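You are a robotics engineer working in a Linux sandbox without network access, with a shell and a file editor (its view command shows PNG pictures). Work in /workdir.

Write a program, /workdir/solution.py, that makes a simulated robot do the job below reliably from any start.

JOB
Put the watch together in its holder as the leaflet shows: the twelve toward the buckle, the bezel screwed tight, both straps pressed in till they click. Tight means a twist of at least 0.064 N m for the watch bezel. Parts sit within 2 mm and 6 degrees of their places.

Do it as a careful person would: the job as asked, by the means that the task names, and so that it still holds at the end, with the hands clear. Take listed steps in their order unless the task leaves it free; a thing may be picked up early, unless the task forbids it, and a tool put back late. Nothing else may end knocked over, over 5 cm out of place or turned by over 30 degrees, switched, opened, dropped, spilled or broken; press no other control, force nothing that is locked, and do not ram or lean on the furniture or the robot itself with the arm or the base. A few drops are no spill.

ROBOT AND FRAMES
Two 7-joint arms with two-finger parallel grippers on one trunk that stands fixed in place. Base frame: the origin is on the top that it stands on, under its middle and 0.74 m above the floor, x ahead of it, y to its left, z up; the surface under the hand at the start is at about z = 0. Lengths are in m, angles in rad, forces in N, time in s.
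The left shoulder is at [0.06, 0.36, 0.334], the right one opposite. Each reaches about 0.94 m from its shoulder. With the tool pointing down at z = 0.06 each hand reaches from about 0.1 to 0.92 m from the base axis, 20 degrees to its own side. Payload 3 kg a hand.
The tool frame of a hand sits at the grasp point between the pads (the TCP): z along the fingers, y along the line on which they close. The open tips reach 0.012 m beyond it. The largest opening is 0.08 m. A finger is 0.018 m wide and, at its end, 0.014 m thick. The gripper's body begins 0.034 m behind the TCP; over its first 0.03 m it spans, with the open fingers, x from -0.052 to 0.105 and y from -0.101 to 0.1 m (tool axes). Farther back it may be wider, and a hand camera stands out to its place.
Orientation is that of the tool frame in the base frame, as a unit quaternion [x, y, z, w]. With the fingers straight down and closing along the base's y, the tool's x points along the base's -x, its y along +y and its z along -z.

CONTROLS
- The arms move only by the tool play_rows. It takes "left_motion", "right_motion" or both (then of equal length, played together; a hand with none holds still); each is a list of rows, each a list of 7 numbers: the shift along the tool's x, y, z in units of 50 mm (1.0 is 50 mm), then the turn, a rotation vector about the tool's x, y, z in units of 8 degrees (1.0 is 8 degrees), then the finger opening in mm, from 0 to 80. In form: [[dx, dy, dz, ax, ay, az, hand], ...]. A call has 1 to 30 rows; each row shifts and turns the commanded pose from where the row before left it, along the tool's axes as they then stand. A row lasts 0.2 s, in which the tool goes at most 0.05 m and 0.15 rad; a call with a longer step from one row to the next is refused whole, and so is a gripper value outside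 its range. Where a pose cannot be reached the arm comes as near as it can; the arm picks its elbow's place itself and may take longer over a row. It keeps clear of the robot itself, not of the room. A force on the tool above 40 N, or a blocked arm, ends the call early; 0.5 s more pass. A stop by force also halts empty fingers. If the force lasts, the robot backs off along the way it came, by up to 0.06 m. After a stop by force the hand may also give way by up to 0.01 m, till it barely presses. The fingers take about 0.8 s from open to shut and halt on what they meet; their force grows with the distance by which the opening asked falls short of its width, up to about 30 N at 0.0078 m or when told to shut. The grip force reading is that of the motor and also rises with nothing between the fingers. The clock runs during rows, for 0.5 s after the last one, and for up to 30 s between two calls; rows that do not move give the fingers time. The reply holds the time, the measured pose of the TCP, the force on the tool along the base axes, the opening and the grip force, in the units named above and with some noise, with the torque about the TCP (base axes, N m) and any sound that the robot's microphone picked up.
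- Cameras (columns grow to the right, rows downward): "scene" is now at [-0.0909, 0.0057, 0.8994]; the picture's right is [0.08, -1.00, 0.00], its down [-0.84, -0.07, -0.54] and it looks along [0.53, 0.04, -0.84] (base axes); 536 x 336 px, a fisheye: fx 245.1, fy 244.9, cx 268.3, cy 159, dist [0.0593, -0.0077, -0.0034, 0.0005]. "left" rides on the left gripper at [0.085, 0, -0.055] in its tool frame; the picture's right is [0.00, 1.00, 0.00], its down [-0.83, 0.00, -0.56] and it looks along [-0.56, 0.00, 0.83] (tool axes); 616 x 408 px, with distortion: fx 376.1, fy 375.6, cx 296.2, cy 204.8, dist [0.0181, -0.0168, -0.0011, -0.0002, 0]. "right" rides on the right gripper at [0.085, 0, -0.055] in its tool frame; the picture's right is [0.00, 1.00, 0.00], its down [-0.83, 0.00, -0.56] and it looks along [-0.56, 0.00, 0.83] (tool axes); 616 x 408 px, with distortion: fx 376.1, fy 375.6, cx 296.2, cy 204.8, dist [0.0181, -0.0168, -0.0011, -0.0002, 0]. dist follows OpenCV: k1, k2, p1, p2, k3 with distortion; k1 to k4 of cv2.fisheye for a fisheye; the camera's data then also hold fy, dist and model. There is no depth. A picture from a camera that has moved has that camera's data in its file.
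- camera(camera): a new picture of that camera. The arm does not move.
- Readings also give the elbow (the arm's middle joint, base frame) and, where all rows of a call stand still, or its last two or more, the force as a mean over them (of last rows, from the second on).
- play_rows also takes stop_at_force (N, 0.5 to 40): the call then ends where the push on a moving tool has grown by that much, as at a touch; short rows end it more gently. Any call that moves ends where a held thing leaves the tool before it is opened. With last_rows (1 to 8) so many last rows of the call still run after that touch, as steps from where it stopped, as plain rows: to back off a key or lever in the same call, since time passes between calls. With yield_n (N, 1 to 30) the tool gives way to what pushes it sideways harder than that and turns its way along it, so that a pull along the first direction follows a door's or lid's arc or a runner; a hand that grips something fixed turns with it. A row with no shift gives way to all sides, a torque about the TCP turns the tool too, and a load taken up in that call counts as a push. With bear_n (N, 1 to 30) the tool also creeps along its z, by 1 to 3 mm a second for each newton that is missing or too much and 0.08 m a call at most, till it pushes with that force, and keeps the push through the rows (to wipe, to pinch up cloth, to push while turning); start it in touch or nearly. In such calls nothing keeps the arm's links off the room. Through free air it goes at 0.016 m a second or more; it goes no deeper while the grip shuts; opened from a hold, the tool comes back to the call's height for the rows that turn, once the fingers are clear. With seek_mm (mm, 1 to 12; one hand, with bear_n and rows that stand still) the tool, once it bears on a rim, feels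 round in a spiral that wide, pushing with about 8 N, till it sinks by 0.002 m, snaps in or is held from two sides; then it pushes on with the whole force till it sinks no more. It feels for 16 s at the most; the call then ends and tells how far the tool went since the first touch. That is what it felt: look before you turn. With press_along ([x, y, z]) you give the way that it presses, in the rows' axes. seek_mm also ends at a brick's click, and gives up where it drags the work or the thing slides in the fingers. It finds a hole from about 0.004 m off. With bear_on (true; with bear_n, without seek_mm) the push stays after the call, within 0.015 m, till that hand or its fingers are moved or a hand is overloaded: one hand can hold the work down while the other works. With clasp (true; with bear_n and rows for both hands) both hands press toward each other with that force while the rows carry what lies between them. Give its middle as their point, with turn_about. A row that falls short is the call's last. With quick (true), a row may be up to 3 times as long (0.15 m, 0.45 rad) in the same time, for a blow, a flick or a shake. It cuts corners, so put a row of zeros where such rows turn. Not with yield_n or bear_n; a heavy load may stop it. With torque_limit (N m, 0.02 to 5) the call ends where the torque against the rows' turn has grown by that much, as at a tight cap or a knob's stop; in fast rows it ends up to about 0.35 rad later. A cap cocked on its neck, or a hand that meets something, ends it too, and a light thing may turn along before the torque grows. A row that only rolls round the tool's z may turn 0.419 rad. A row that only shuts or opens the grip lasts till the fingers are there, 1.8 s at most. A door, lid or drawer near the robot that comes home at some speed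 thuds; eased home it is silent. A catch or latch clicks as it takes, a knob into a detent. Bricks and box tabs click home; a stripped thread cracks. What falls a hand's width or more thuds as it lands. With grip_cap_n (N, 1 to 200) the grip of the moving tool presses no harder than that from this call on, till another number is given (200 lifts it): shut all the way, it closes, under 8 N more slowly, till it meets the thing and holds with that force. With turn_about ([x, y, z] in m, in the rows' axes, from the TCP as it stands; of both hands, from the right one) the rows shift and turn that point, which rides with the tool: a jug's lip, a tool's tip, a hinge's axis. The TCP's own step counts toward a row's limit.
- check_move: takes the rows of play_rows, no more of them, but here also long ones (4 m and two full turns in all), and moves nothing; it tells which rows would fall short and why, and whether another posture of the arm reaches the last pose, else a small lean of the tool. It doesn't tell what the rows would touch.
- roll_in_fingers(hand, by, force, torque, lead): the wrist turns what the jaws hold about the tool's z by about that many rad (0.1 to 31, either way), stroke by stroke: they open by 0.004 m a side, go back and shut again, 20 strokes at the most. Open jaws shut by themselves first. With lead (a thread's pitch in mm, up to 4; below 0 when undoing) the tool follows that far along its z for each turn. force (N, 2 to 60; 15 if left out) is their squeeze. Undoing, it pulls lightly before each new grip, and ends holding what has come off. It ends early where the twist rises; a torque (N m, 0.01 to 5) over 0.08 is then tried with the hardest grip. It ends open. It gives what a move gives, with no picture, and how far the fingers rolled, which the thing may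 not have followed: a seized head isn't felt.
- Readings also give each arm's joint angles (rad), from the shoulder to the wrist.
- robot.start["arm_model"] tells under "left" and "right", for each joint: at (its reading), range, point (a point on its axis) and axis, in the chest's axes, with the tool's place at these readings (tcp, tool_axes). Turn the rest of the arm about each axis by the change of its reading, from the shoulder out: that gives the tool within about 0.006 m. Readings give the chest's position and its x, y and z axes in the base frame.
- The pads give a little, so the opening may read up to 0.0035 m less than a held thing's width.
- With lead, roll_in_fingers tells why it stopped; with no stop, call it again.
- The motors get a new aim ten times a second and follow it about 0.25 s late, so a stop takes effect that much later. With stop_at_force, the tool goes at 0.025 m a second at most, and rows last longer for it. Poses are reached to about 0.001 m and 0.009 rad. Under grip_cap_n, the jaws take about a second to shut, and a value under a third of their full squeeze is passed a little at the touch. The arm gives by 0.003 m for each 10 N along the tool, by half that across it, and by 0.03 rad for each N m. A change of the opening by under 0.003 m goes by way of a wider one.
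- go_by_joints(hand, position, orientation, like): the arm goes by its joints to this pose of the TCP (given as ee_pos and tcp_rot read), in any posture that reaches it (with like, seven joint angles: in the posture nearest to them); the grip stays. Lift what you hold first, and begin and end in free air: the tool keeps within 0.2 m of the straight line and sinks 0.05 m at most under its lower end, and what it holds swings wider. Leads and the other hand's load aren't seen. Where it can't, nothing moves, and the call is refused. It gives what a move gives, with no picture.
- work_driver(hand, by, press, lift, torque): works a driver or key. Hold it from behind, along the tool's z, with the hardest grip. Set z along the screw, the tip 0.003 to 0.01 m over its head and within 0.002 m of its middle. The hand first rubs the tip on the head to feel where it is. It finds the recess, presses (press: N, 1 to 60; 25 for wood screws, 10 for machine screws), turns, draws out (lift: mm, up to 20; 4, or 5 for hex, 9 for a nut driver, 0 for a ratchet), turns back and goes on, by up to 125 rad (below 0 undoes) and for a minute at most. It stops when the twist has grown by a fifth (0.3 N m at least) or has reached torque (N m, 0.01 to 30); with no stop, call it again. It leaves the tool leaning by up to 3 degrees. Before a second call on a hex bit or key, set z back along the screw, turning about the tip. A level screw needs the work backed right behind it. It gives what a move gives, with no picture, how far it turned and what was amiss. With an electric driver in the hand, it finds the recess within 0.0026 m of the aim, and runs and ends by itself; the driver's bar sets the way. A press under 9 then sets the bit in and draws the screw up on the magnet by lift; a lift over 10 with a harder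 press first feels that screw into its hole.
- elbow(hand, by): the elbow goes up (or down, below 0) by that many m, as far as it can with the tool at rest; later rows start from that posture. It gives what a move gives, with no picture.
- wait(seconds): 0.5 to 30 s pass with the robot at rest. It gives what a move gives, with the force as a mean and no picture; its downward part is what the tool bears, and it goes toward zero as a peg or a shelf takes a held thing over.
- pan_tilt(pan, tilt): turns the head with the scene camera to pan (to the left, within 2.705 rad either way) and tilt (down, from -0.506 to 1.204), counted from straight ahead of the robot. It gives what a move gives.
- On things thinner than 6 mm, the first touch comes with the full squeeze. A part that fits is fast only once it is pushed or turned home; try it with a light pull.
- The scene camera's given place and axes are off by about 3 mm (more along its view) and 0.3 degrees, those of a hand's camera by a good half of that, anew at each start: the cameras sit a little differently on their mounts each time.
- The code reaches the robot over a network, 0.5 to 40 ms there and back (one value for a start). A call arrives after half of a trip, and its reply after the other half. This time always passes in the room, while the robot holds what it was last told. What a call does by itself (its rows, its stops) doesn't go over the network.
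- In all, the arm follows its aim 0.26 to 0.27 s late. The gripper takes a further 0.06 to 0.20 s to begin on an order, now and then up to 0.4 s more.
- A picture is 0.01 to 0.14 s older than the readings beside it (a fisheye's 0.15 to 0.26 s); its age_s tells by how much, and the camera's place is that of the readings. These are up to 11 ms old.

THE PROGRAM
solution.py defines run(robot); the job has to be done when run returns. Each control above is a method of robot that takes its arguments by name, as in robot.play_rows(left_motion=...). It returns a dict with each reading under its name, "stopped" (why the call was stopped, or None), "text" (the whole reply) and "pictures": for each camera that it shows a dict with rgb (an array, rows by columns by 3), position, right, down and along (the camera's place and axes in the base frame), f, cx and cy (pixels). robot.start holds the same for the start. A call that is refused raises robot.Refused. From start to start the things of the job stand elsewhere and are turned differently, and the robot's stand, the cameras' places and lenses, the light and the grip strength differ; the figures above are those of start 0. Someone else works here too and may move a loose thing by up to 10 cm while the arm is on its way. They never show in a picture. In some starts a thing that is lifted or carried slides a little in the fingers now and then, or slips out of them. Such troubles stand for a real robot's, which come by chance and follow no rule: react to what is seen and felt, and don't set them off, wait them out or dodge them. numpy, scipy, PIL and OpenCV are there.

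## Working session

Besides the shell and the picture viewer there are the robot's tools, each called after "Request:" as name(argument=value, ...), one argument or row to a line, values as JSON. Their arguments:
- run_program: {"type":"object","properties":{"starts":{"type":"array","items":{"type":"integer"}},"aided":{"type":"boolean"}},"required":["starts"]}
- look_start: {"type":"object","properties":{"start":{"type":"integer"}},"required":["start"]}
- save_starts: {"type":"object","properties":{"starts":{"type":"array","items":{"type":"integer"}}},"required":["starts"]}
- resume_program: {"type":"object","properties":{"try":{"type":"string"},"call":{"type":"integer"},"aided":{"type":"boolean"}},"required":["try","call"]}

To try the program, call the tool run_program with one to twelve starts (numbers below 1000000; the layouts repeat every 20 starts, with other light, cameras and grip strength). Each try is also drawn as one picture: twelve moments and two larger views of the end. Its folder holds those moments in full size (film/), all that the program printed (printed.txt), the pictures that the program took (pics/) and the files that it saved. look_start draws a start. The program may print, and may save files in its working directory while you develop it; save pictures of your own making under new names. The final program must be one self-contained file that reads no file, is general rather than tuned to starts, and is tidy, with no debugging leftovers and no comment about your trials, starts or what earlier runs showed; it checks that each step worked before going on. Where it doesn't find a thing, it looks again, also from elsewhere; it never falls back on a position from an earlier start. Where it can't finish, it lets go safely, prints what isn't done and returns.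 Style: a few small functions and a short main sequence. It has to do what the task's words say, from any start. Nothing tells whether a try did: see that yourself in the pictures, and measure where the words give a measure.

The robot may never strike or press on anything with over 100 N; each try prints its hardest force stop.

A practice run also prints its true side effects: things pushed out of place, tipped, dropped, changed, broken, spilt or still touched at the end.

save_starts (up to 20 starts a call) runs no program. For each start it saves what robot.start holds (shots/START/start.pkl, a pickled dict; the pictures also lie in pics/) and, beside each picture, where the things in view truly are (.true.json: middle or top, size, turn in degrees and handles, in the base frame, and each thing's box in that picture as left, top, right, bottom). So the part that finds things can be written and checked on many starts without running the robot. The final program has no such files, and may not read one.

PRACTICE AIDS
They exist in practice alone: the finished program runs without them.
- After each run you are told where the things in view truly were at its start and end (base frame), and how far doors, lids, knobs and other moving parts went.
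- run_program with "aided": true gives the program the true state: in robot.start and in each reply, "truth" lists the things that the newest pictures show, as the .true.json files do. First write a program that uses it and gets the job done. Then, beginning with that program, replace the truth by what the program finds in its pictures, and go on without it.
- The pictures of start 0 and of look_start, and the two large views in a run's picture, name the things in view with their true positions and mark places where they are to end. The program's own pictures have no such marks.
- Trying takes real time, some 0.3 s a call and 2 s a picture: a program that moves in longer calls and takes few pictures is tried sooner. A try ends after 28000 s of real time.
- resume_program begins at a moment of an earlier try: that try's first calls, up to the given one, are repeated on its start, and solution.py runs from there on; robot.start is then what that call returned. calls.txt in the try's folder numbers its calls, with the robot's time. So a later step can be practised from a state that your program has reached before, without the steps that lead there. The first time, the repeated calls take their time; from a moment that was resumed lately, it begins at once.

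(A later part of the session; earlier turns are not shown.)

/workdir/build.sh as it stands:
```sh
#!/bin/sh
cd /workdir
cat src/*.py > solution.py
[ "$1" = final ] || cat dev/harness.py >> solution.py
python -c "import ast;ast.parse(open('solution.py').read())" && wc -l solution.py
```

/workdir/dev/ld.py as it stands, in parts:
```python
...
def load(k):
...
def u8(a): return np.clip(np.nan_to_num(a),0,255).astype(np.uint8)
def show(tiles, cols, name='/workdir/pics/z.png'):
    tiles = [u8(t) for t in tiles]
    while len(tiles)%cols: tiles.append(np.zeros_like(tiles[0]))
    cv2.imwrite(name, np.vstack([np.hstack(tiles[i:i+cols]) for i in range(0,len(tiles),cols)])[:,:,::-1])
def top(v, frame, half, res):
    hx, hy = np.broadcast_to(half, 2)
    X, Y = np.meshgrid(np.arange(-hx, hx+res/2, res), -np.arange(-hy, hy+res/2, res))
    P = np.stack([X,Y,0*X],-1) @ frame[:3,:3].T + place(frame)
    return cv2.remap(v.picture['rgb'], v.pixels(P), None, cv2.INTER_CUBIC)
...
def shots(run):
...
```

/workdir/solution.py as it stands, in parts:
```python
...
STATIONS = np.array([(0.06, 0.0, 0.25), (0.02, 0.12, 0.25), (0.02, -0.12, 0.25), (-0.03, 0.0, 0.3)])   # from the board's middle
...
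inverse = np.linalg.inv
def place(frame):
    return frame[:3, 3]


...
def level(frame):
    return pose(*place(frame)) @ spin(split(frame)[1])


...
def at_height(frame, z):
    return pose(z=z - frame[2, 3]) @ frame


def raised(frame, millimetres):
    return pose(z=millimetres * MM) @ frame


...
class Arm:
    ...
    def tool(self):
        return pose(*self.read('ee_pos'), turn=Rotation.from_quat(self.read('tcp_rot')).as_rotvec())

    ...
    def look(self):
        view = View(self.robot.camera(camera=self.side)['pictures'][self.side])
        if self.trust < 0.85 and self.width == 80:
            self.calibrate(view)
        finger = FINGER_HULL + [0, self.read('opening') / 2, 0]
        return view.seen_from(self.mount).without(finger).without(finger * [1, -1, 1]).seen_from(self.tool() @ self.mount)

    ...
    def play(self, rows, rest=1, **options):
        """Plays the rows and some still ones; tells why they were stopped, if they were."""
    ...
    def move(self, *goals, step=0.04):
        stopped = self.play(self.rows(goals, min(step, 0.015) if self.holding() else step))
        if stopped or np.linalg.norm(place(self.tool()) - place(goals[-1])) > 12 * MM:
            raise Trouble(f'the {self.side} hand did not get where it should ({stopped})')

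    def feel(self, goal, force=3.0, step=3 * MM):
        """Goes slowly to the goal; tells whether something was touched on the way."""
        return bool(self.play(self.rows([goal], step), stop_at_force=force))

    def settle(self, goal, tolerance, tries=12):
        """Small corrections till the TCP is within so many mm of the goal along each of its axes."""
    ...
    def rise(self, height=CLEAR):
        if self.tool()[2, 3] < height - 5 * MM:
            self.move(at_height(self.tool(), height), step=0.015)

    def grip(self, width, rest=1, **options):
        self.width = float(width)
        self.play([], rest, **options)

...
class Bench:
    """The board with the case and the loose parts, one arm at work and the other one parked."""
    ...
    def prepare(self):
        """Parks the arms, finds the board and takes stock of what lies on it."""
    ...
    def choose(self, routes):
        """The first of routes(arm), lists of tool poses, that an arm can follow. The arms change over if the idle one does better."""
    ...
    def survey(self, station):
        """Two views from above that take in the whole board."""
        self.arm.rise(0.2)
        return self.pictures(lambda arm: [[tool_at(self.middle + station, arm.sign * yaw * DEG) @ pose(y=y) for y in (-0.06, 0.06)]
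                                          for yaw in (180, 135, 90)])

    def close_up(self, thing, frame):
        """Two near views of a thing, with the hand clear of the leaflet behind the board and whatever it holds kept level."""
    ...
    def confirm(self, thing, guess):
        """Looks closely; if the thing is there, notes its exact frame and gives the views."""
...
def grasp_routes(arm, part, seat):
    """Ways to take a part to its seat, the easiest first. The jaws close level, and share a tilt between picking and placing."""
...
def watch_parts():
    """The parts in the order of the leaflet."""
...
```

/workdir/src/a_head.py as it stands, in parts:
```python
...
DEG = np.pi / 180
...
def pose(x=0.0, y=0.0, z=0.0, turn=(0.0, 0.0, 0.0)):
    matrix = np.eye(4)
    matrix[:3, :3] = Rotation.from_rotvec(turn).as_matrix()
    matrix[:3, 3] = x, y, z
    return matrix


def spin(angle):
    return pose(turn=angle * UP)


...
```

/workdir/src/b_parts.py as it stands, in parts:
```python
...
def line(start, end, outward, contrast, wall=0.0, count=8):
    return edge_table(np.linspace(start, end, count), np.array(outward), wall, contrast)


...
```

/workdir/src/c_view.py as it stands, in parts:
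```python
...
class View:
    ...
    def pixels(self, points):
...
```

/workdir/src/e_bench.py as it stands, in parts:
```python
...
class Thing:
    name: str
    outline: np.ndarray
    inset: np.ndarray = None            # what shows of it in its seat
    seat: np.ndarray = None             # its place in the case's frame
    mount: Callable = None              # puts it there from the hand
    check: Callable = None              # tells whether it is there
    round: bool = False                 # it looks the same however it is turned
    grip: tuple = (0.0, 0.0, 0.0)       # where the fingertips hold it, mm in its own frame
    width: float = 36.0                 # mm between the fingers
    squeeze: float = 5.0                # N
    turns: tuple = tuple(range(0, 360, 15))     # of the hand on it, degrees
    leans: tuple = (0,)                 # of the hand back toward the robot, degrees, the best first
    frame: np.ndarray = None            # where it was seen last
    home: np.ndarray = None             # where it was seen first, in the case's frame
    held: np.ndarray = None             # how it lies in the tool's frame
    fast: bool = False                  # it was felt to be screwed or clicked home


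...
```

View /workdir/runs/025_start120/film.png

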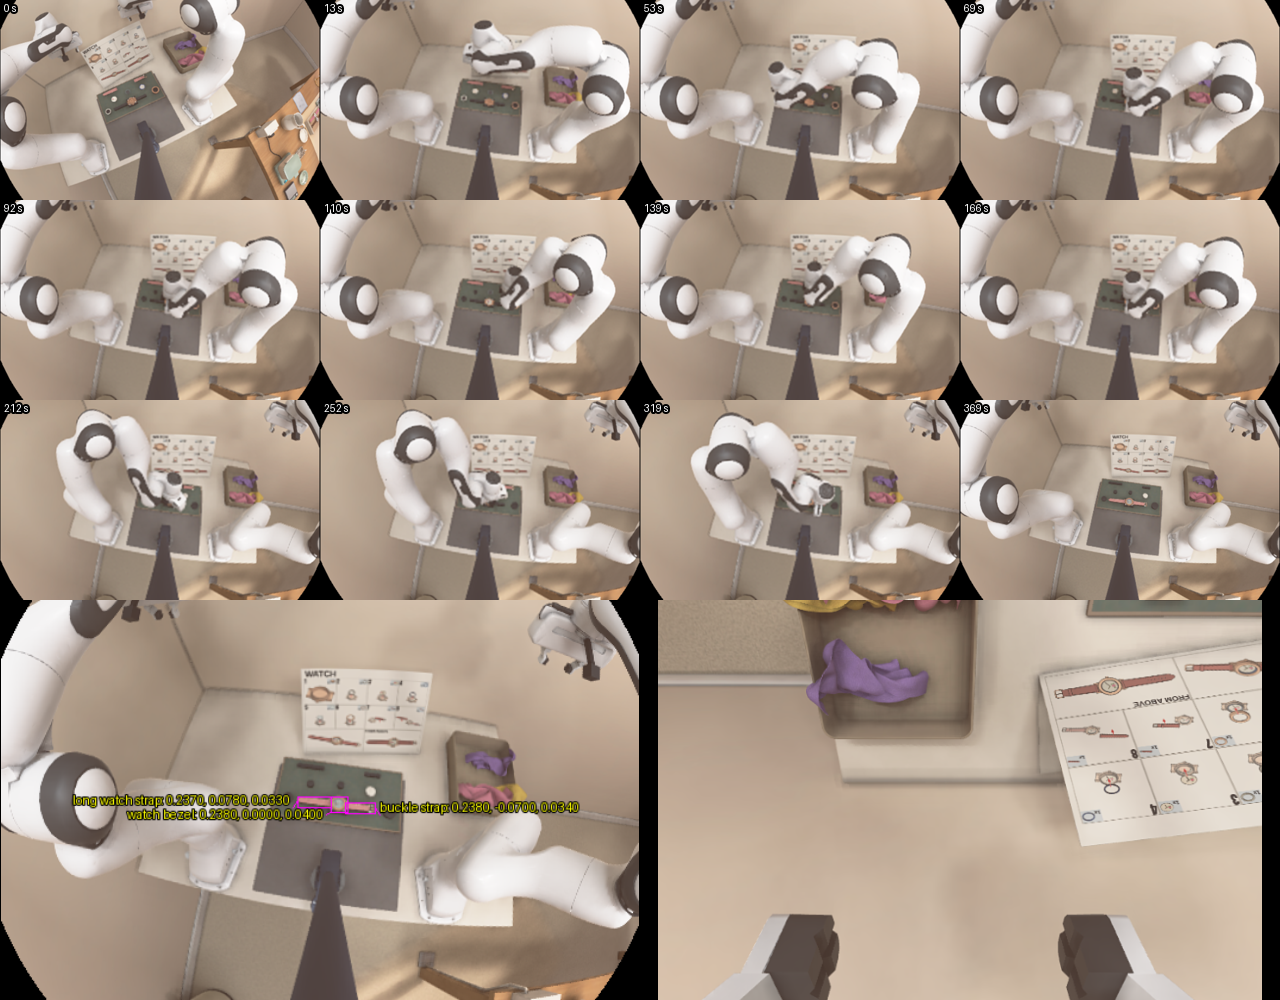

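```bash
cd /workdir && head -30 runs/025_start108/log.txt | tail -12 | cut -c1-200; for r in 025_start120 023_start100; do echo == $r; awk '/pick_up bezel/{exit} /truth|IN HAND|grip 0/' runs/$r/log.txt | cut -c1-150; done
```

```text
[ 17   26s] < search [ 366.2  157.5   19.1    2.3    4.    89.8] [ 362.5  165.     2.2    2.1    4.8   89.9]
[ 17   26s] > search glass
[ 17   26s] < search [312.2  99.8  20.7  -1.3   1.2 -89.9] [213.8  91.2  -7.    5.4  -6.  -89.9]
[ 26   46s]   fit SPACER [243.  265.   22.9   0.8  -0.3 -89.9] q=0.97 moved [ 1.6 -0.2  1.7] [ 0.3 -1.3 -0. ] q0=0.67
[ 26   46s] > pick_up spacer ring
[ 29   50s]     feel right 1 calls, err [ 0.7  0.4 -1.1] at [242.6 264.2  35.    0.3  -0.3  90. ] 
[ 31   52s]     settle right 2 calls, err [ 0.6  0.5 -0. ] at [242.5 264.3  33.9   0.3  -0.3  90. ] 
[ 32   54s]     grip 0 0.0359 5.9 [-0.7, -1.1, 0.0] right [ 1.3  0.7  0.   1.8 -0.   0.6 -0.3]
[ 33   56s]         truth movement spacer ring [241. 264.  81. -98.   0.]
[ 33   56s] > drop_in spacer ring
[ 35   58s]         truth movement spacer ring [ 283.  121.   81. -101.    0.]
[ 37   61s]         truth movement spacer ring [ 184.  119.   81. -101.    0.]
== 025_start120
[ 27   50s]     grip 0 0.0364 3.5 [-0.2, -0.6, 0.9] right [ 1.2  0.6  0.1  2.2 -0.1  0.4 -0.3]
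[ 28   53s]         truth movement spacer ring [244. 167.  82. -90.   0.]
[ 30   56s]         truth movement spacer ring [284.  17.  81. -90.   0.]
[ 32   58s]         truth movement spacer ring [183.  19.  84. -90.   0.]
[ 33   58s]   fit SPACER IN HAND q=0.34 moved [ 0.6 -0.5  0.7] [ 0.1 -4.6  0. ] q0=0.28
[ 34   60s]         truth movement spacer ring [239.  -2.  56. -90.   1.]
[ 36   62s]         truth movement spacer ring [239.   1.  49. -90.   1.]
[ 40   66s]         truth movement spacer ring [238.   0.  47. -90.   1.]
[ 41   67s]         truth movement spacer ring [238.   0.  34. -90.   0.]
[ 59   83s]     grip 0 0.0356 6.1 [0.2, 0.1, -0.4] right [ 1.1  0.5 -0.   2.3  0.   0.4 -0.1]
[ 60   85s]         truth watch movement [ 303.   99.   80. -115.    0.]
[ 62   88s]         truth watch movement [ 288.   -2.   81. -115.    0.]
[ 64   90s]         truth watch movement [ 197.   37.   81. -115.    0.]
[ 65   90s]   fit DIAL IN HAND q=0.79 moved [-0.6 -0.4  0.2] [ 0.   0.2 -0.2] q0=0.75
[ 66   92s]         truth watch movement [238.   0.  54. -91.   0.]
[ 67   94s]         truth watch movement [237.  -1.  49. -91.   0.]
[ 70   97s]         truth watch movement [238.   0.  46. -91.   1.]
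[ 71   98s]         truth watch movement [238.  -2.  45. -91.   1.]
[ 72   99s]         truth watch movement [238.   0.  35. -91.   0.]
[ 88  113s]         truth dial rim [ 303. -100.   25.  -90.    2.]
[ 88  113s]     grip 0 0.0361 4.5 [-1.3, -0.2, 0.4] right [ 0.9  0.3 -0.   2.8  0.1  0.1 -0.8]
[ 89  115s]         truth dial rim [ 302. -100.   82.  -90.    2.]
[ 91  118s]         truth dial rim [287.  20.  80. -90.   2.]
[ 93  120s]         truth dial rim [183.  18.  81. -90.   2.]
[ 94  120s]   fit RIM IN HAND q=0.70 moved [-0.4 -0.3  0.5] [ 2.1  0.5 -0. ] q0=0.60
[ 95  122s]         truth dial rim [240.  -1.  56. -90.   1.]
[ 97  125s]         truth dial rim [236.  -1.  49. -90.   1.]
[ 98  126s]         truth dial rim [238.  -1.  49. -90.   1.]
[ 99  127s]         truth dial rim [238.   0.  47. -90.   0.]
[100  128s]         truth dial rim [238.   0.  38. -90.   0.]
[116  142s]     grip 0 0.0359 4.0 [-0.6, 0.1, -0.3] right [ 1.   0.4 -0.   2.6  0.1  0.2 -0.7]
[117  144s]         truth watch glass [313.  -1.  83. -90.   1.]
[119  146s]         truth watch glass [284.  20.  83. -90.   1.]
[121  148s]         truth watch glass [184.  21.  83. -89.   1.]
[122  148s]   fit GLASS IN HAND q=0.83 moved [ 0.5 -0.5 -1. ] [-0.5  0.6  0. ] q0=0.69
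[123  150s]         truth watch glass [238.   0.  55. -90.   1.]
[124  152s]         truth watch glass [238.   0.  49. -89.   1.]
[130  157s]         truth watch glass [238.   0.  40. -90.   0.]
== 023_start100
[ 24   49s]     grip 0 0.036 8.0 [0.4, -0.3, 0.0]
[ 25   51s]         truth movement spacer ring [242. 164.  83. -90.   0.]
[ 27   53s]         truth movement spacer ring [271.  19.  82. -90.   1.]
[ 29   54s]         truth movement spacer ring [198.  19.  81. -90.   1.]
[ 30   54s]   fit SPACER IN HAND q=0.41 moved [-1.3 -0.1  3.9] [ 0.3  0.2 -0. ] q0=0.23
[ 31   56s]         truth movement spacer ring [239.   4.  55. -90.   2.]
[ 32   57s]         truth movement spacer ring [239.   1.  55. -90.   2.]
[ 33   59s]         truth movement spacer ring [239.  -1.  49. -90.   2.]
[ 35   61s]         truth movement spacer ring [238.   0.  46. -90.   2.]
[ 36   62s]         truth movement spacer ring [238.   0.  34. -90.   0.]
[ 53   77s]     grip 0 0.0358 6.5 [0.3, 0.4, 2.2]
[ 54   79s]         truth watch movement [ 302.  100.   79. -115.    0.]
[ 56   80s]         truth watch movement [ 270.   20.   79. -105.    1.]
[ 58   82s]         truth watch movement [ 201.   20.   80. -106.    1.]
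[ 59   82s]   fit DIAL IN HAND q=0.78 moved [-0.3 -0.5  0.6] [ 0.2 -0.3 -0.3] q0=0.70
[ 60   84s]         truth watch movement [238.  -2.  53. -91.   0.]
[ 61   86s]         truth watch movement [238.  -1.  47. -91.   0.]
[ 62   87s]         truth watch movement [238.   0.  43. -91.   0.]
[ 63   88s]         truth watch movement [238.   0.  35. -93.   0.]
[ 80  104s]         truth dial rim [ 303. -100.   25.  -90.    2.]
[ 80  104s]     grip 0 0.0358 4.3 [0.0, -0.3, -0.6]
[ 81  106s]         truth dial rim [ 303. -100.   82.  -90.    2.]
[ 83  108s]         truth dial rim [270.  19.  83. -90.   2.]
[ 85  109s]         truth dial rim [200.  19.  82. -90.   2.]
[ 86  109s]   fit RIM IN HAND q=0.74 moved [-0.  -0.2 -0.2] [ 2.1  1.1  0. ] q0=0.67
[ 87  111s]         truth dial rim [237.   0.  57. -90.   1.]
[ 88  113s]         truth dial rim [237.   0.  50. -90.   1.]
[ 89  114s]         truth dial rim [239.  -1.  47. -90.   0.]
[ 91  116s]         truth dial rim [238.   0.  38. -91.   0.]
[106  129s]     grip 0 0.0356 5.0 [0.0, 0.7, 0.0]
[107  131s]         truth watch glass [313.   0.  83. -90.   0.]
[109  132s]         truth watch glass [269.  20.  83. -90.   0.]
[111  134s]         truth watch glass [200.  22.  83. -90.   1.]
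[112  134s]   fit GLASS IN HAND q=0.89 moved [ 0.3 -0.1 -0.4] [ 0.1 -0.1 -0. ] q0=0.88
[113  136s]         truth watch glass [238.  -1.  55. -90.   0.]
[115  138s]         truth watch glass [238.   0.  50. -90.   0.]
[116  140s]         truth watch glass [239.  -1.  48. -90.   1.]
[117  140s]         truth watch glass [238.   0.  40. -89.   0.]
```

```bash
cd /workdir/dev && cat > t15.py <<'EOF'
from ld import *
S, view = shots('025_start108')
P=[i for i,s in enumerate(S) if 'pic' in s]
print([(i,S[i]['n']) for i in P])
sel=[i for i in P if 93<=S[i]['n']<=97]+[i for i in P if 87<=S[i]['n']<=92]
show([S[i]['pic']['rgb'] for i in sel],2)
EOF
python t15.py
```

```text
[(2, 10), (3, 12), (4, 15), (5, 17), (7, 24), (8, 26), (10, 36), (11, 38), (14, 47), (15, 49), (18, 52), (19, 54), (21, 67), (22, 69), (25, 79), (26, 81), (29, 84), (30, 86), (33, 90), (34, 92), (35, 95), (36, 97), (38, 103), (39, 105), (42, 108), (43, 110), (45, 117), (46, 119)]
```

View /workdir/pics/z.png

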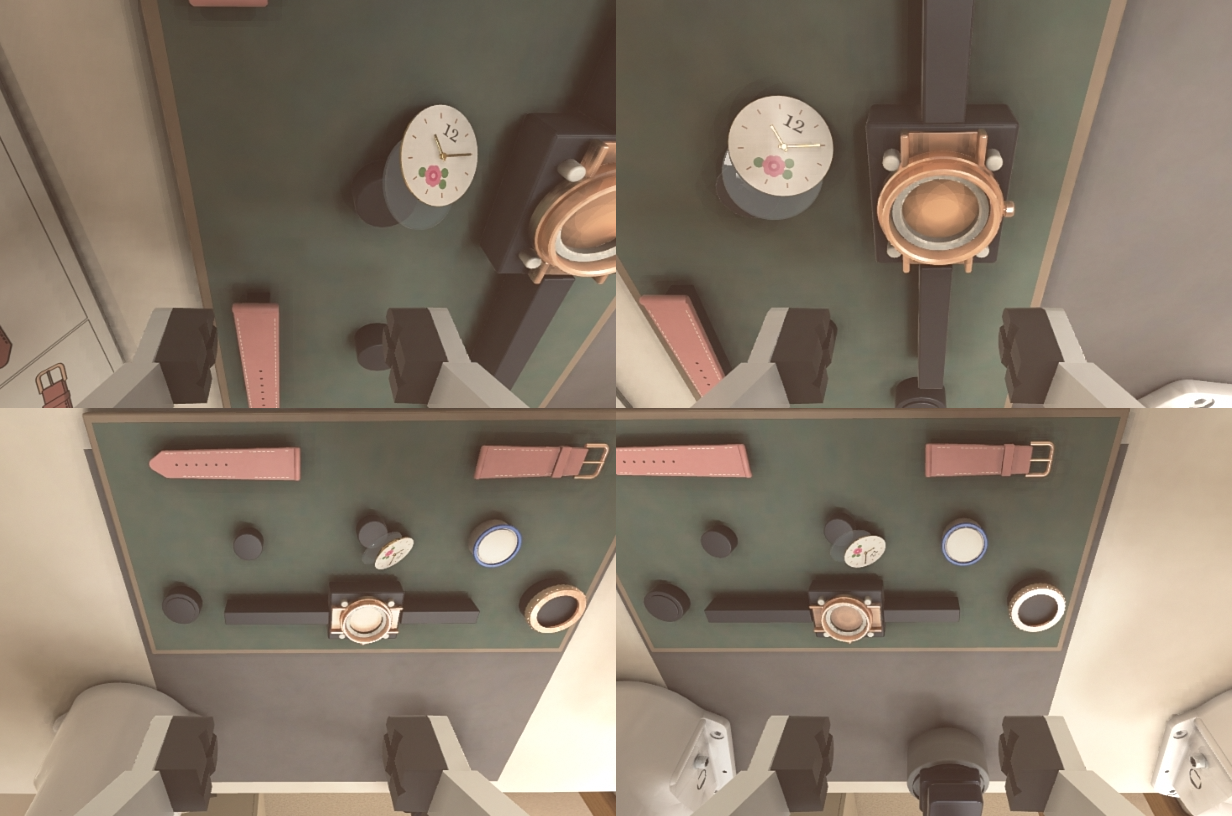

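```bash
cd /workdir/dev && cat > t16.py <<'EOF'
from ld import *
S, view = shots('025_start108')
B=np.array([0.288,0.1,0])
tiles=[]
for i,z in ((33,0.023),(34,0.031)):
    im = top(view(i), pose(*(B+[0,0,z]))@spin(-90*DEG), (0.22,0.12), 0.0003)
    im = u8(255*(im/255.)**0.6).copy()
    for k in range(-20,21,2):
        x=int((k*0.01+0.22)/0.0003); cv2.line(im,(x,0),(x,12),(0,0,255)); cv2.putText(im,str(k*10),(x-12,24),0,0.35,(0,0,255))
    for k in range(-10,11,2):
        y=int((0.12-k*0.01)/0.0003); cv2.line(im,(0,y),(12,y),(0,0,255)); cv2.putText(im,str(k*10),(14,y+4),0,0.35,(0,0,255))
    tiles.append(im)
show(tiles,1)
EOF
python t16.py; python - <<'EOF'
import json
for t in json.load(open('/workdir/start0/pics/000_scene.true.json')): print(t) if isinstance(t,dict) else print(t)
EOF
```

```text
Traceback (most recent call last):
  File "<stdin>", line 2, in <module>
FileNotFoundError: [Errno 2] No such file or directory: '/workdir/start0/pics/000_scene.true.json'
```

View /workdir/pics/z.png

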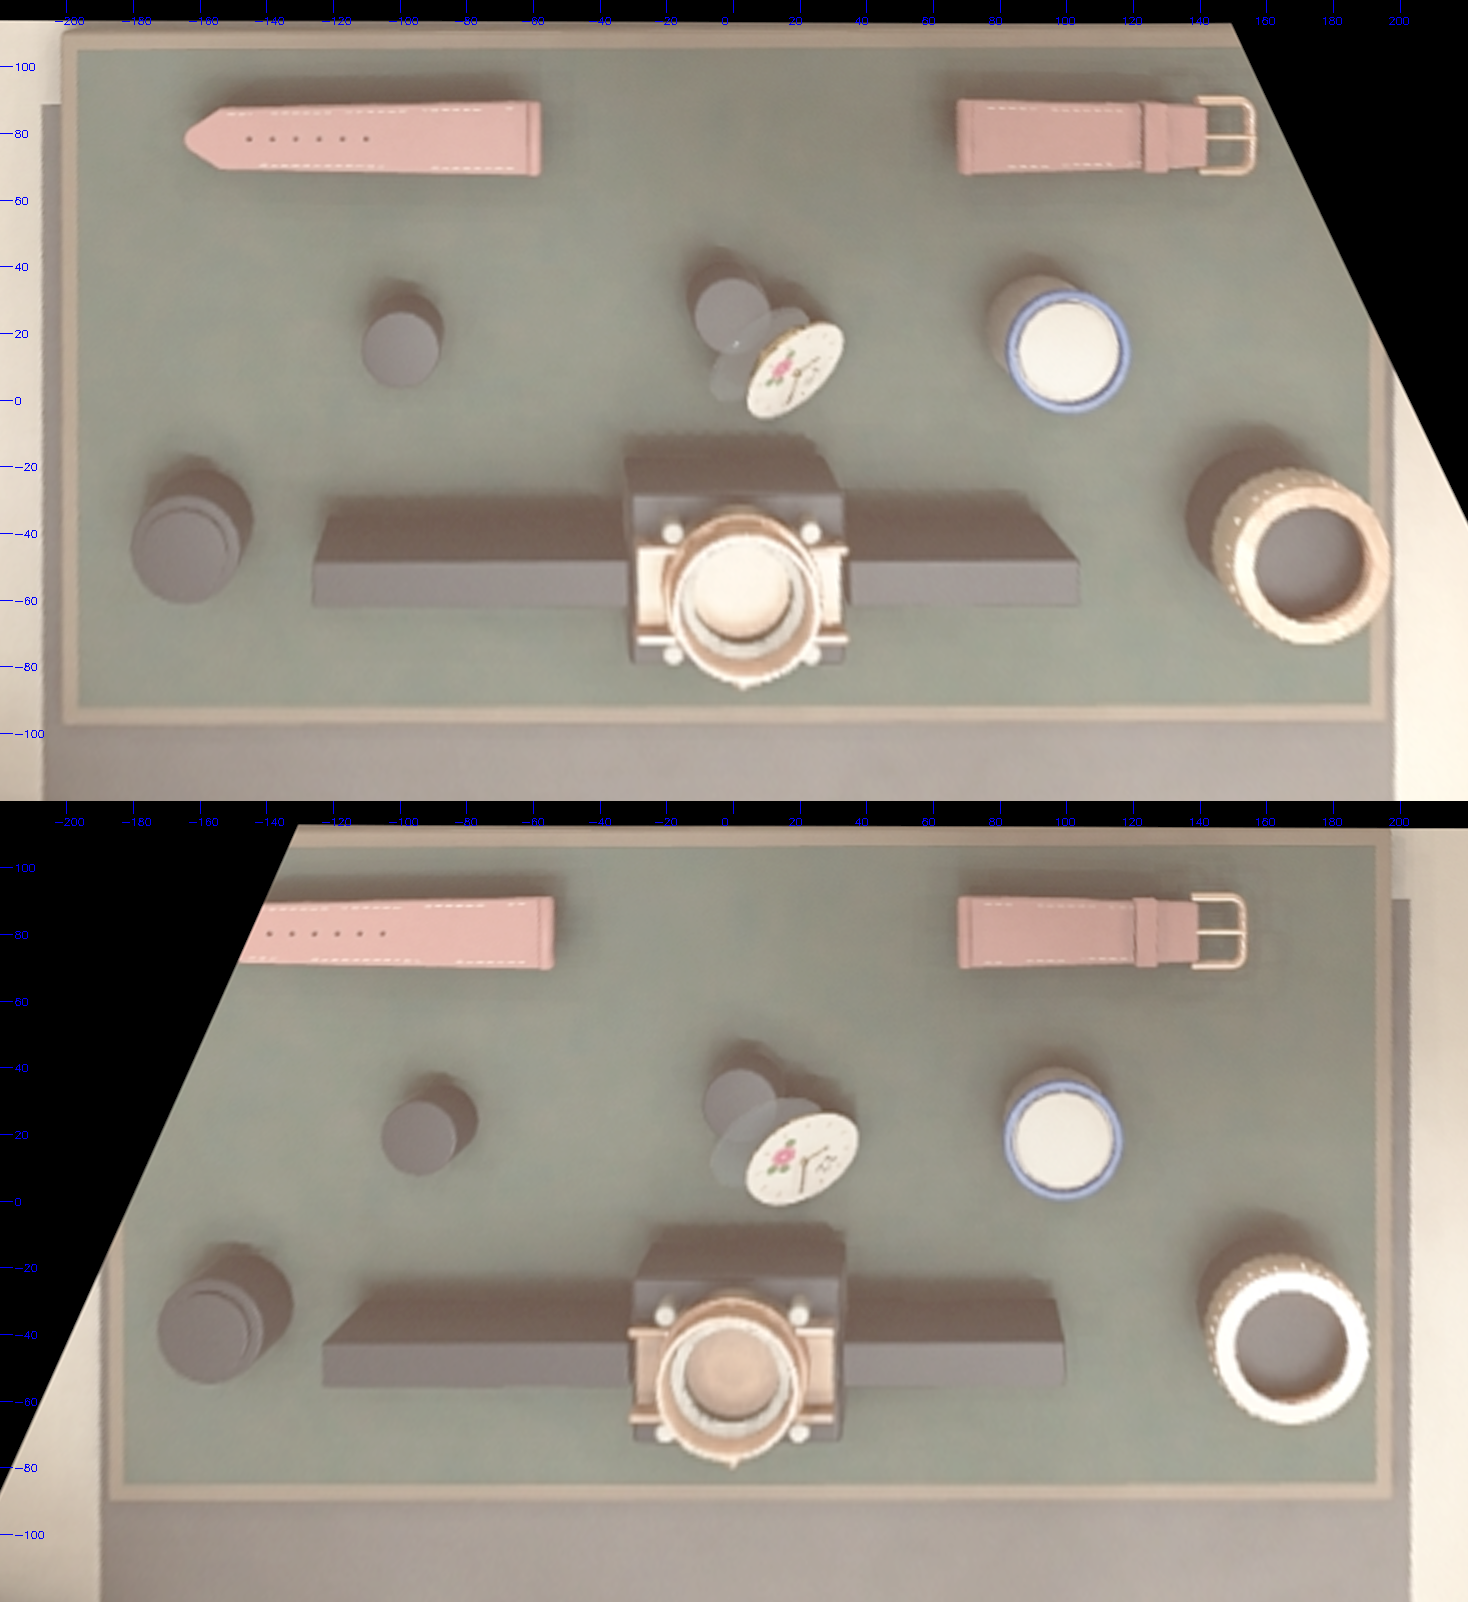

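```bash
cd /workdir && cat > dev/exp_drop.py <<'EOF'

# ======== experiment: how do dropped parts come to rest
def _run(robot):
    parts = watch_parts(); bench = Bench(robot, parts)
    rnd = np.random.default_rng(int(abs(robot.start['right_ee_pos'][0]) * 1e4 + robot.start['pictures']['scene']['rgb'].sum() % 1000))
    bench.prepare()
    for part in parts:
        try:
            part.squeeze = max(part.squeeze, 12)
            if not bench.confirm(part, part.frame): print(part.name, 'not at home'); continue
            over, grasp = bench.choose(lambda arm: grasp_routes(arm, part, bench.case.frame @ part.seat))[:2]
            arm = bench.arm; arm.width = part.width + 14
            arm.move(over, raised(grasp, 16)); arm.feel(grasp); arm.settle(grasp, (1.5, 1, 1)); arm.grip(0, grip_cap_n=part.squeeze)
            part.held = inverse(arm.tool()) @ part.frame
            rows = arm.rows([at_height(arm.tool(), 0.066), at_height(bench.case.frame @ part.seat @ inverse(part.held), 0.066)], 0.008)
            k = int(rnd.integers(2, len(rows)))
            rows = rows[:k + 2]
            for r in rows[k:]: r[6] = part.width + 10
            arm.width = part.width + 10
            try: arm.play(rows, rest=5)
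            except Trouble as t: print('  ', t); arm.grip(part.width + 10, rest=4)
            spot = level(arm.tool() @ part.held); spot[2, 3] = 0.012
            arm.rise()
            views = bench.close_up(part, spot); truth = arm.reply.get('truth')
            views += bench.survey(STATIONS[0]); truth = truth + arm.reply.get('truth')
            key = dict(zip([p.name for p in parts], ['spacer', 'watch movement', 'dial rim', 'glass', 'bezel', 'buckle', 'long']))[part.name]
            t = next((t for t in truth if key in t['name'] and 'size' in t), None)
            print(part.name, 'let go at', (place(spot) - place(bench.case.frame))[:2] * 1000, '->', t and (np.array(t['centre']) * 1000 - np.r_[place(bench.case.frame)[:2] * 1000, 0], t['yaw'], t['tilt']))
            _SHOTS.append(dict(drop=part.name, spot=spot, case=bench.case.frame, truth=t, all=truth, views=[v.picture['_id'] for v in views], n=_ST['n']))
        except Trouble as t:
            print(part.name, 'trouble', t); bench.arm.grip(60); bench.arm.rise()
EOF
./build.sh && cat dev/exp_drop.py >> solution.py
```

```text
829 solution.py
```

Request:
run_program(
  starts=[29,30,31,35],
  aided=true,
)

```text
start 29: the program ran to its end; ended at 249 s after 182 calls; force stops 0; side effects: none; picture: runs/026_start29/film.png
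truly, at the start (base frame, m): watch movement middle [0.303, 0.15, 0.026], turned -115.0 degrees; watch bezel middle [0.243, -0.118, 0.027], turned -90.0 degrees; buckle strap middle [0.367, -0.063, 0.024], turned -90.0 degrees; long watch strap middle [0.367, 0.161, 0.023], turned -90.0 degrees; watch leaflet middle [0.583, 0.055, 0.133], turned -90.0 degrees; watch board middle [0.288, 0.05, 0.018], turned -90.0 degrees; open watch case middle [0.236, 0.05, 0.035], turned -90.0 degrees
truly, at the end (base frame, m): movement spacer ring middle [0.236, 0.096, 0.033], turned -88.0 degrees; watch movement middle [0.276, 0.077, 0.019], turned -93.0 degrees; dial rim middle [0.26, 0.024, 0.024], turned -103.0 degrees; watch glass middle [0.312, 0.05, 0.024], turned -90.0 degrees; watch bezel middle [0.243, -0.063, 0.024], turned -92.0 degrees; buckle strap middle [0.308, -0.04, 0.027], turned -96.0 degrees; long watch strap middle [0.275, 0.125, 0.017], turned -70.0 degrees; open watch case middle [0.236, 0.05, 0.035], turned -90.0 degrees; watch board middle [0.288, 0.05, 0.018], turned -90.0 degrees; watch leaflet middle [0.583, 0.055, 0.133], turned -90.0 degrees
spacer ring let go at [  0.1  30.7] -> (array([-0.1, 41.1, 36. ]), -90.0, 10)
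movement let go at [ 4.4  5.7] -> (array([ 32.9,  29.1,  23. ]), -94.0, 58)
dial rim let go at [  7.2 -13.1] -> (array([ 21.9, -25.9,  24. ]), -103.0, 52)
glass let go at [ 60.3   0.6] -> (array([ 73.9,   0.1,  24. ]), -90.0, 0)
bezel let go at [   4.  -100.5] -> (array([   4.9, -112.9,   24. ]), -92.0, 30)
buckle strap let go at [ 60.8 -44.6] -> (array([ 69.9, -89.9,  27. ]), -96.0, 0)
long strap let go at [ 16.   29.3] -> (array([ 36.9,  75.1,  17. ]), -70.0, 35)
calls 182 robot s 248 real s 360

start 30: the program ran to its end; ended at 227 s after 190 calls; force stops 0; side effects: none; picture: runs/026_start30/film.png
truly, at the start (base frame, m): watch movement middle [0.303, 0.25, 0.026], turned -115.0 degrees; watch bezel middle [0.243, -0.018, 0.027], turned -90.0 degrees; buckle strap middle [0.367, 0.037, 0.024], turned -90.0 degrees; long watch strap middle [0.367, 0.261, 0.023], turned -90.0 degrees; watch leaflet middle [0.558, 0.08, 0.133], turned -83.0 degrees; watch board middle [0.288, 0.15, 0.018], turned -90.0 degrees; open watch case middle [0.236, 0.15, 0.035], turned -90.0 degrees
truly, at the end (base frame, m): movement spacer ring middle [0.237, 0.3, 0.021], turned -91.0 degrees; watch movement middle [0.272, 0.203, 0.012], turned -102.0 degrees; dial rim middle [0.304, 0.05, 0.024], turned -90.0 degrees; watch glass middle [0.295, 0.146, 0.02], turned -100.0 degrees; watch bezel middle [0.238, 0.133, 0.041], turned -90.0 degrees; buckle strap middle [0.348, 0.041, 0.012], turned -89.0 degrees; long watch strap middle [0.275, 0.232, 0.015], turned -58.0 degrees; open watch case middle [0.236, 0.15, 0.035], turned -90.0 degrees; watch board middle [0.288, 0.15, 0.018], turned -90.0 degrees; watch leaflet middle [0.558, 0.08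, 0.133], turned -83.0 degrees
spacer ring let go at [   3.1  133.6] -> (array([   2.8,  147.8,   21. ]), -89.0, 33)
movement let go at [ 25.8  40.2] -> (array([ 33.8,  52.8,  12. ]), -102.0, 0)
dial rim let go at [ 65.6 -99.6] -> (array([  65.8, -100.2,   24. ]), -90.0, 1)
glass let go at [ 52.5   1. ] -> (array([56.8, -4.2, 20. ]), -100.0, 33)
bezel let go at [ 0.4 -0.4] -> (array([ -0.2, -17.2,  41. ]), -90.0, 17)
buckle strap let go at [107.1 -61. ] -> (array([ 109.8, -109.2,   12. ]), -89.0, 0)
long strap let go at [ 46.2  36.7] -> (array([ 36.8,  81.8,  15. ]), -58.0, 10)
calls 190 robot s 227 real s 349

start 31: the program ran to its end; ended at 228 s after 176 calls; force stops 0; side effects: none; picture: runs/026_start31/film.png
truly, at the start (base frame, m): watch movement middle [0.303, 0.2, 0.026], turned -115.0 degrees; watch bezel middle [0.243, -0.068, 0.027], turned -90.0 degrees; buckle strap middle [0.367, -0.013, 0.024], turned -90.0 degrees; long watch strap middle [0.367, 0.211, 0.023], turned -90.0 degrees; watch leaflet middle [0.569, 0.206, 0.133], turned -94.0 degrees
truly, at the end (base frame, m): movement spacer ring middle [0.24, 0.19, 0.033], turned -90.0 degrees; watch movement middle [0.271, 0.134, 0.023], turned -87.0 degrees; dial rim middle [0.342, 0.083, 0.01], turned -51.0 degrees; watch glass middle [0.251, 0.099, 0.042], turned -90.0 degrees; watch bezel middle [0.24, 0.029, 0.035], turned -90.0 degrees; buckle strap middle [0.284, 0.021, 0.018], turned -105.0 degrees; long watch strap middle [0.336, 0.207, 0.011], turned -79.0 degrees; open watch case middle [0.236, 0.1, 0.035], turned -90.0 degrees; watch board middle [0.288, 0.1, 0.018], turned -90.0 degrees; watch leaflet middle [0.569, 0.206, 0.133], turned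 -94.0 degrees
spacer ring let go at [  3.8  77.8] -> (array([  2.1,  89.9,  33. ]), -90.0, 0)
movement let go at [ 12.3  19.7] -> (array([ 33.1,  33.9,  23. ]), -86.0, 57)
dial rim let go at [ 42.2 -67.2] -> (array([ 50.1, -81.1,  19. ]), -100.0, 29)
glass let go at [ 0.1 -0.2] -> (array([13.1, -1.1, 42. ]), -90.0, 0)
bezel let go at [  3.  -61.9] -> (array([  2.1, -71.1,  35. ]), -90.0, 0)
buckle strap let go at [ 21.9 -32.4] -> (array([ 46.1, -79.1,  18. ]), -105.0, 133)
long strap let go at [ 98.6  49.8] -> (array([  98.1,  106.9,   11. ]), -79.0, 0)
calls 176 robot s 228 real s 349

start 35: the program ran to its end; ended at 237 s after 193 calls; force stops 0; side effects: none; picture: runs/026_start35/film.png
truly, at the start (base frame, m): watch movement middle [0.303, 0.25, 0.026], turned -115.0 degrees; watch bezel middle [0.243, -0.018, 0.027], turned -90.0 degrees; buckle strap middle [0.367, 0.037, 0.024], turned -90.0 degrees; long watch strap middle [0.367, 0.261, 0.023], turned -90.0 degrees; watch leaflet middle [0.556, 0.201, 0.133], turned -84.0 degrees; watch board middle [0.288, 0.15, 0.018], turned -90.0 degrees; open watch case middle [0.236, 0.15, 0.035], turned -90.0 degrees
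truly, at the end (base frame, m): movement spacer ring middle [0.24, 0.258, 0.033], turned -90.0 degrees; watch movement middle [0.27, 0.199, 0.012], turned -102.0 degrees; dial rim middle [0.306, 0.05, 0.024], turned -92.0 degrees; watch glass middle [0.238, 0.15, 0.033], turned -92.0 degrees; watch bezel middle [0.242, -0.018, 0.027], turned -90.0 degrees; buckle strap middle [0.243, 0.078, 0.035], turned -89.0 degrees; long watch strap middle [0.324, 0.247, 0.018], turned -87.0 degrees; open watch case middle [0.236, 0.15, 0.035], turned -90.0 degrees; watch board middle [0.288, 0.15, 0.018], turned -90.0 degrees; watch leaflet middle [0.556, 0.201, 0.133], turned -84.0 degrees
spacer ring let go at [  2.1  95.3] -> (array([   1.9,  108.2,   33. ]), -90.0, 0)
movement let go at [ 24.9  39.7] -> (array([ 31.9,  49.2,  12. ]), -102.0, 0)
dial rim let go at [ 61.2 -93.7] -> (array([ 67.9, -99.8,  24. ]), -92.0, 7)
glass let go at [-0.4  2.2] -> (array([-0.1,  0.2, 33. ]), -92.0, 0)
bezel let go at [   4.5 -159.9] -> (array([   3.9, -167.8,   27. ]), -90.0, 0)
buckle strap let go at [  0.8 -24.5] -> (array([  4.9, -71.8,  35. ]), -89.0, 4)
long strap let go at [ 76.7  44.1] -> (array([ 85.9,  97.2,  18. ]), -87.0, 44)
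calls 193 robot s 237 real s 360
```

```bash
cd /workdir/dev && cat > t17.py <<'EOF'
from ld import *
tiles=[]
for k in (29,30,31,35):
    S, view = shots(f'026_start{k}')
    for s in S:
        if 'drop' in s:
            v=view(s['views'][1]); uv=v.pixels(np.array([s['truth']['centre']]))[0]
            A=np.array([[1,0,115-uv[0]],[0,1,115-uv[1]]],np.float32)
            im=u8(cv2.warpAffine(v.picture['rgb'],A,(230,230))*1.2).copy(); cv2.putText(im,f"{s['drop']} {s['truth']['tilt']}",(3,12),0,0.45,(255,255,0))
            tiles.append(im)
show(tiles,7)
EOF
python t17.py
```

```text
(no output)
```

View /workdir/pics/z.png

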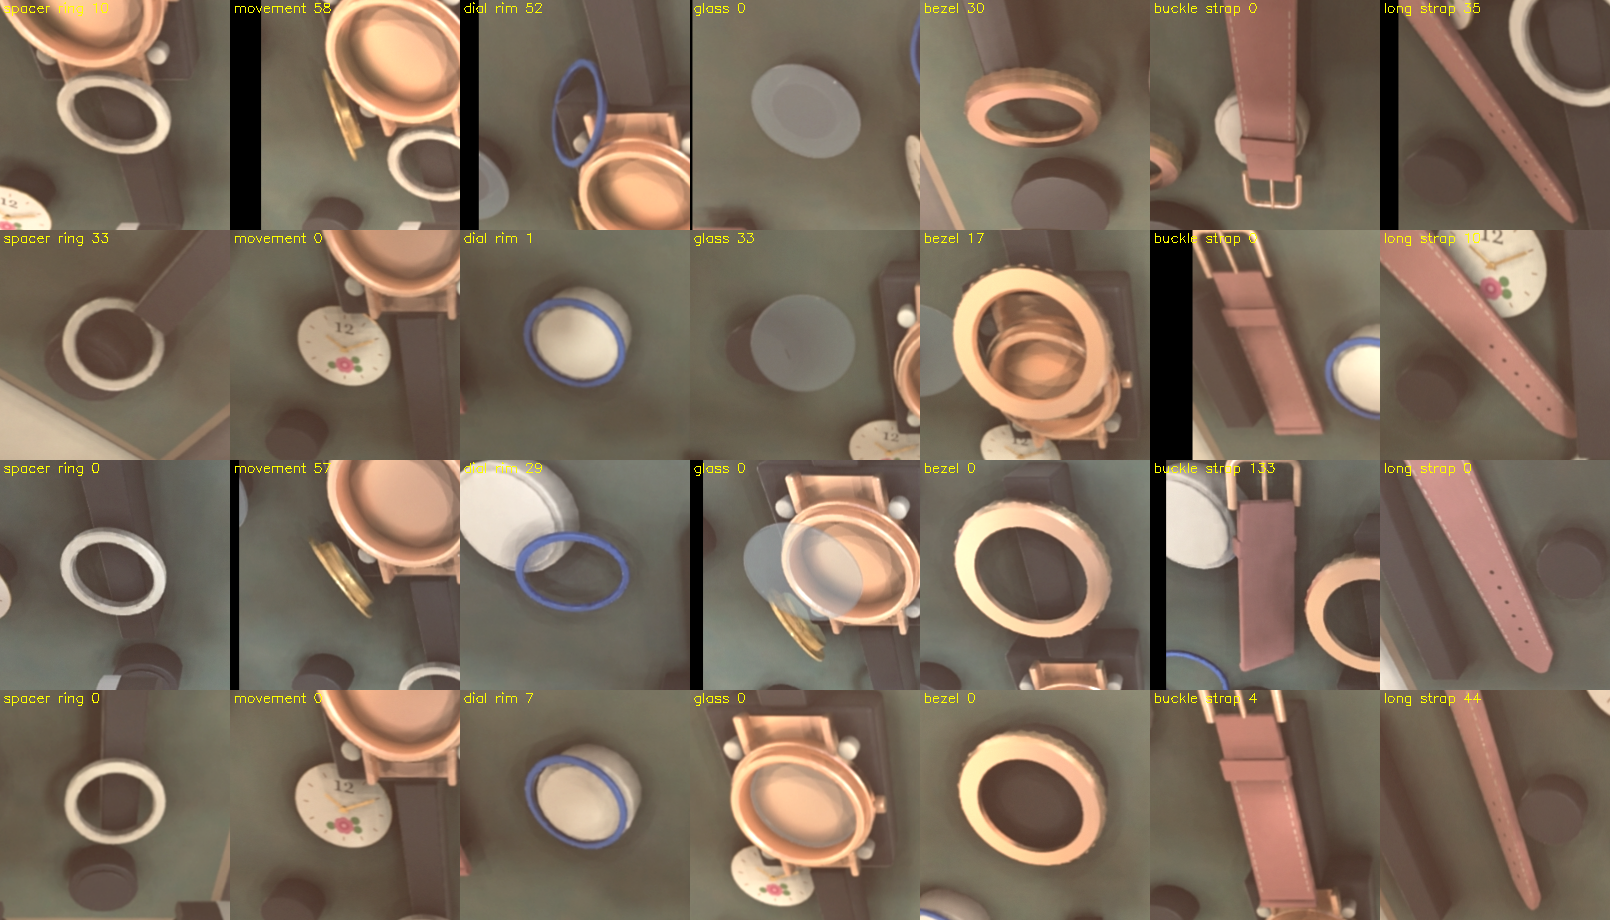

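```bash
cd /workdir && sed -i 's/squeeze: float = 5.0                # N/squeeze: float = 12.0               # N/' src/e_bench.py && cat > dev/exp_hover.py <<'EOF'

# ======== experiment: pictures from just over the seat
_aim = aim
def aim(bench, part):
    arm = bench.arm; ids = []
    for z in (0.09, 0.078, 0.07, 0.062):
        arm.move(at_height(bench.case.frame @ part.seat @ inverse(part.held), z))
        ids.append(arm.look().picture['_id'])
    held = part.held
    tool = _aim(bench, part)
    _SHOTS.append(dict(hover=part.name, views=ids, held=held, refit=part.held, case=bench.case.frame, n=_ST['n']))
    return tool
EOF
./build.sh && cat dev/exp_hover.py >> solution.py
```

```text
829 solution.py
```

Request:
run_program(
  starts=[44,33],
  aided=true,
)

```text
start 44: the program ran to its end; ended at 435 s after 317 calls; force stops 0; side effects: none; picture: runs/027_start44/film.png
truly, at the start (base frame, m): watch movement middle [0.203, 0.15, 0.026], turned -115.0 degrees; watch bezel middle [0.143, -0.118, 0.027], turned -90.0 degrees; buckle strap middle [0.267, -0.063, 0.024], turned -90.0 degrees; long watch strap middle [0.267, 0.161, 0.023], turned -90.0 degrees; watch leaflet middle [0.436, 0.111, 0.133], turned -83.0 degrees; watch board middle [0.188, 0.05, 0.018], turned -90.0 degrees; open watch case middle [0.136, 0.05, 0.035], turned -90.0 degrees
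truly, at the end (base frame, m): watch movement middle [0.203, 0.15, 0.026], turned -115.0 degrees; dial rim middle [0.203, -0.05, 0.024], turned -90.0 degrees; watch bezel middle [0.143, -0.118, 0.027], turned -90.0 degrees; buckle strap middle [0.267, -0.063, 0.024], turned -90.0 degrees; long watch strap middle [0.267, 0.161, 0.023], turned -90.0 degrees
spacer ring: it slipped out of the fingers; trying again
Stopped: the spacer ring could not be fitted. Not done: spacer ring, movement, dial rim, glass, bezel, buckle strap, long strap.
calls 317 robot s 435 real s 574

start 33: the program ran to its end; ended at 389 s after 286 calls; force stops 0; side effects: none; picture: runs/027_start33/film.png
truly, at the start (base frame, m): watch movement middle [0.303, 0.1, 0.026], turned -115.0 degrees; watch bezel middle [0.243, -0.168, 0.027], turned -90.0 degrees; buckle strap middle [0.367, -0.113, 0.024], turned -90.0 degrees; long watch strap middle [0.367, 0.111, 0.023], turned -90.0 degrees; watch leaflet middle [0.523, 0.013, 0.133], turned -88.0 degrees; watch board middle [0.288, 0.0, 0.018], turned -90.0 degrees; open watch case middle [0.236, 0.0, 0.035], turned -90.0 degrees
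truly, at the end (base frame, m): watch movement middle [0.239, 0.0, 0.034], turned -85.0 degrees; dial rim middle [0.238, 0.001, 0.038], turned -86.0 degrees; watch glass middle [0.238, 0.0, 0.04], turned -88.0 degrees; watch bezel middle [0.238, 0.0, 0.04], turned -89.0 degrees; buckle strap middle [0.238, -0.07, 0.034], turned -90.0 degrees; long watch strap middle [0.238, 0.078, 0.033], turned -90.0 degrees
The watch is together.
calls 286 robot s 389 real s 664
```

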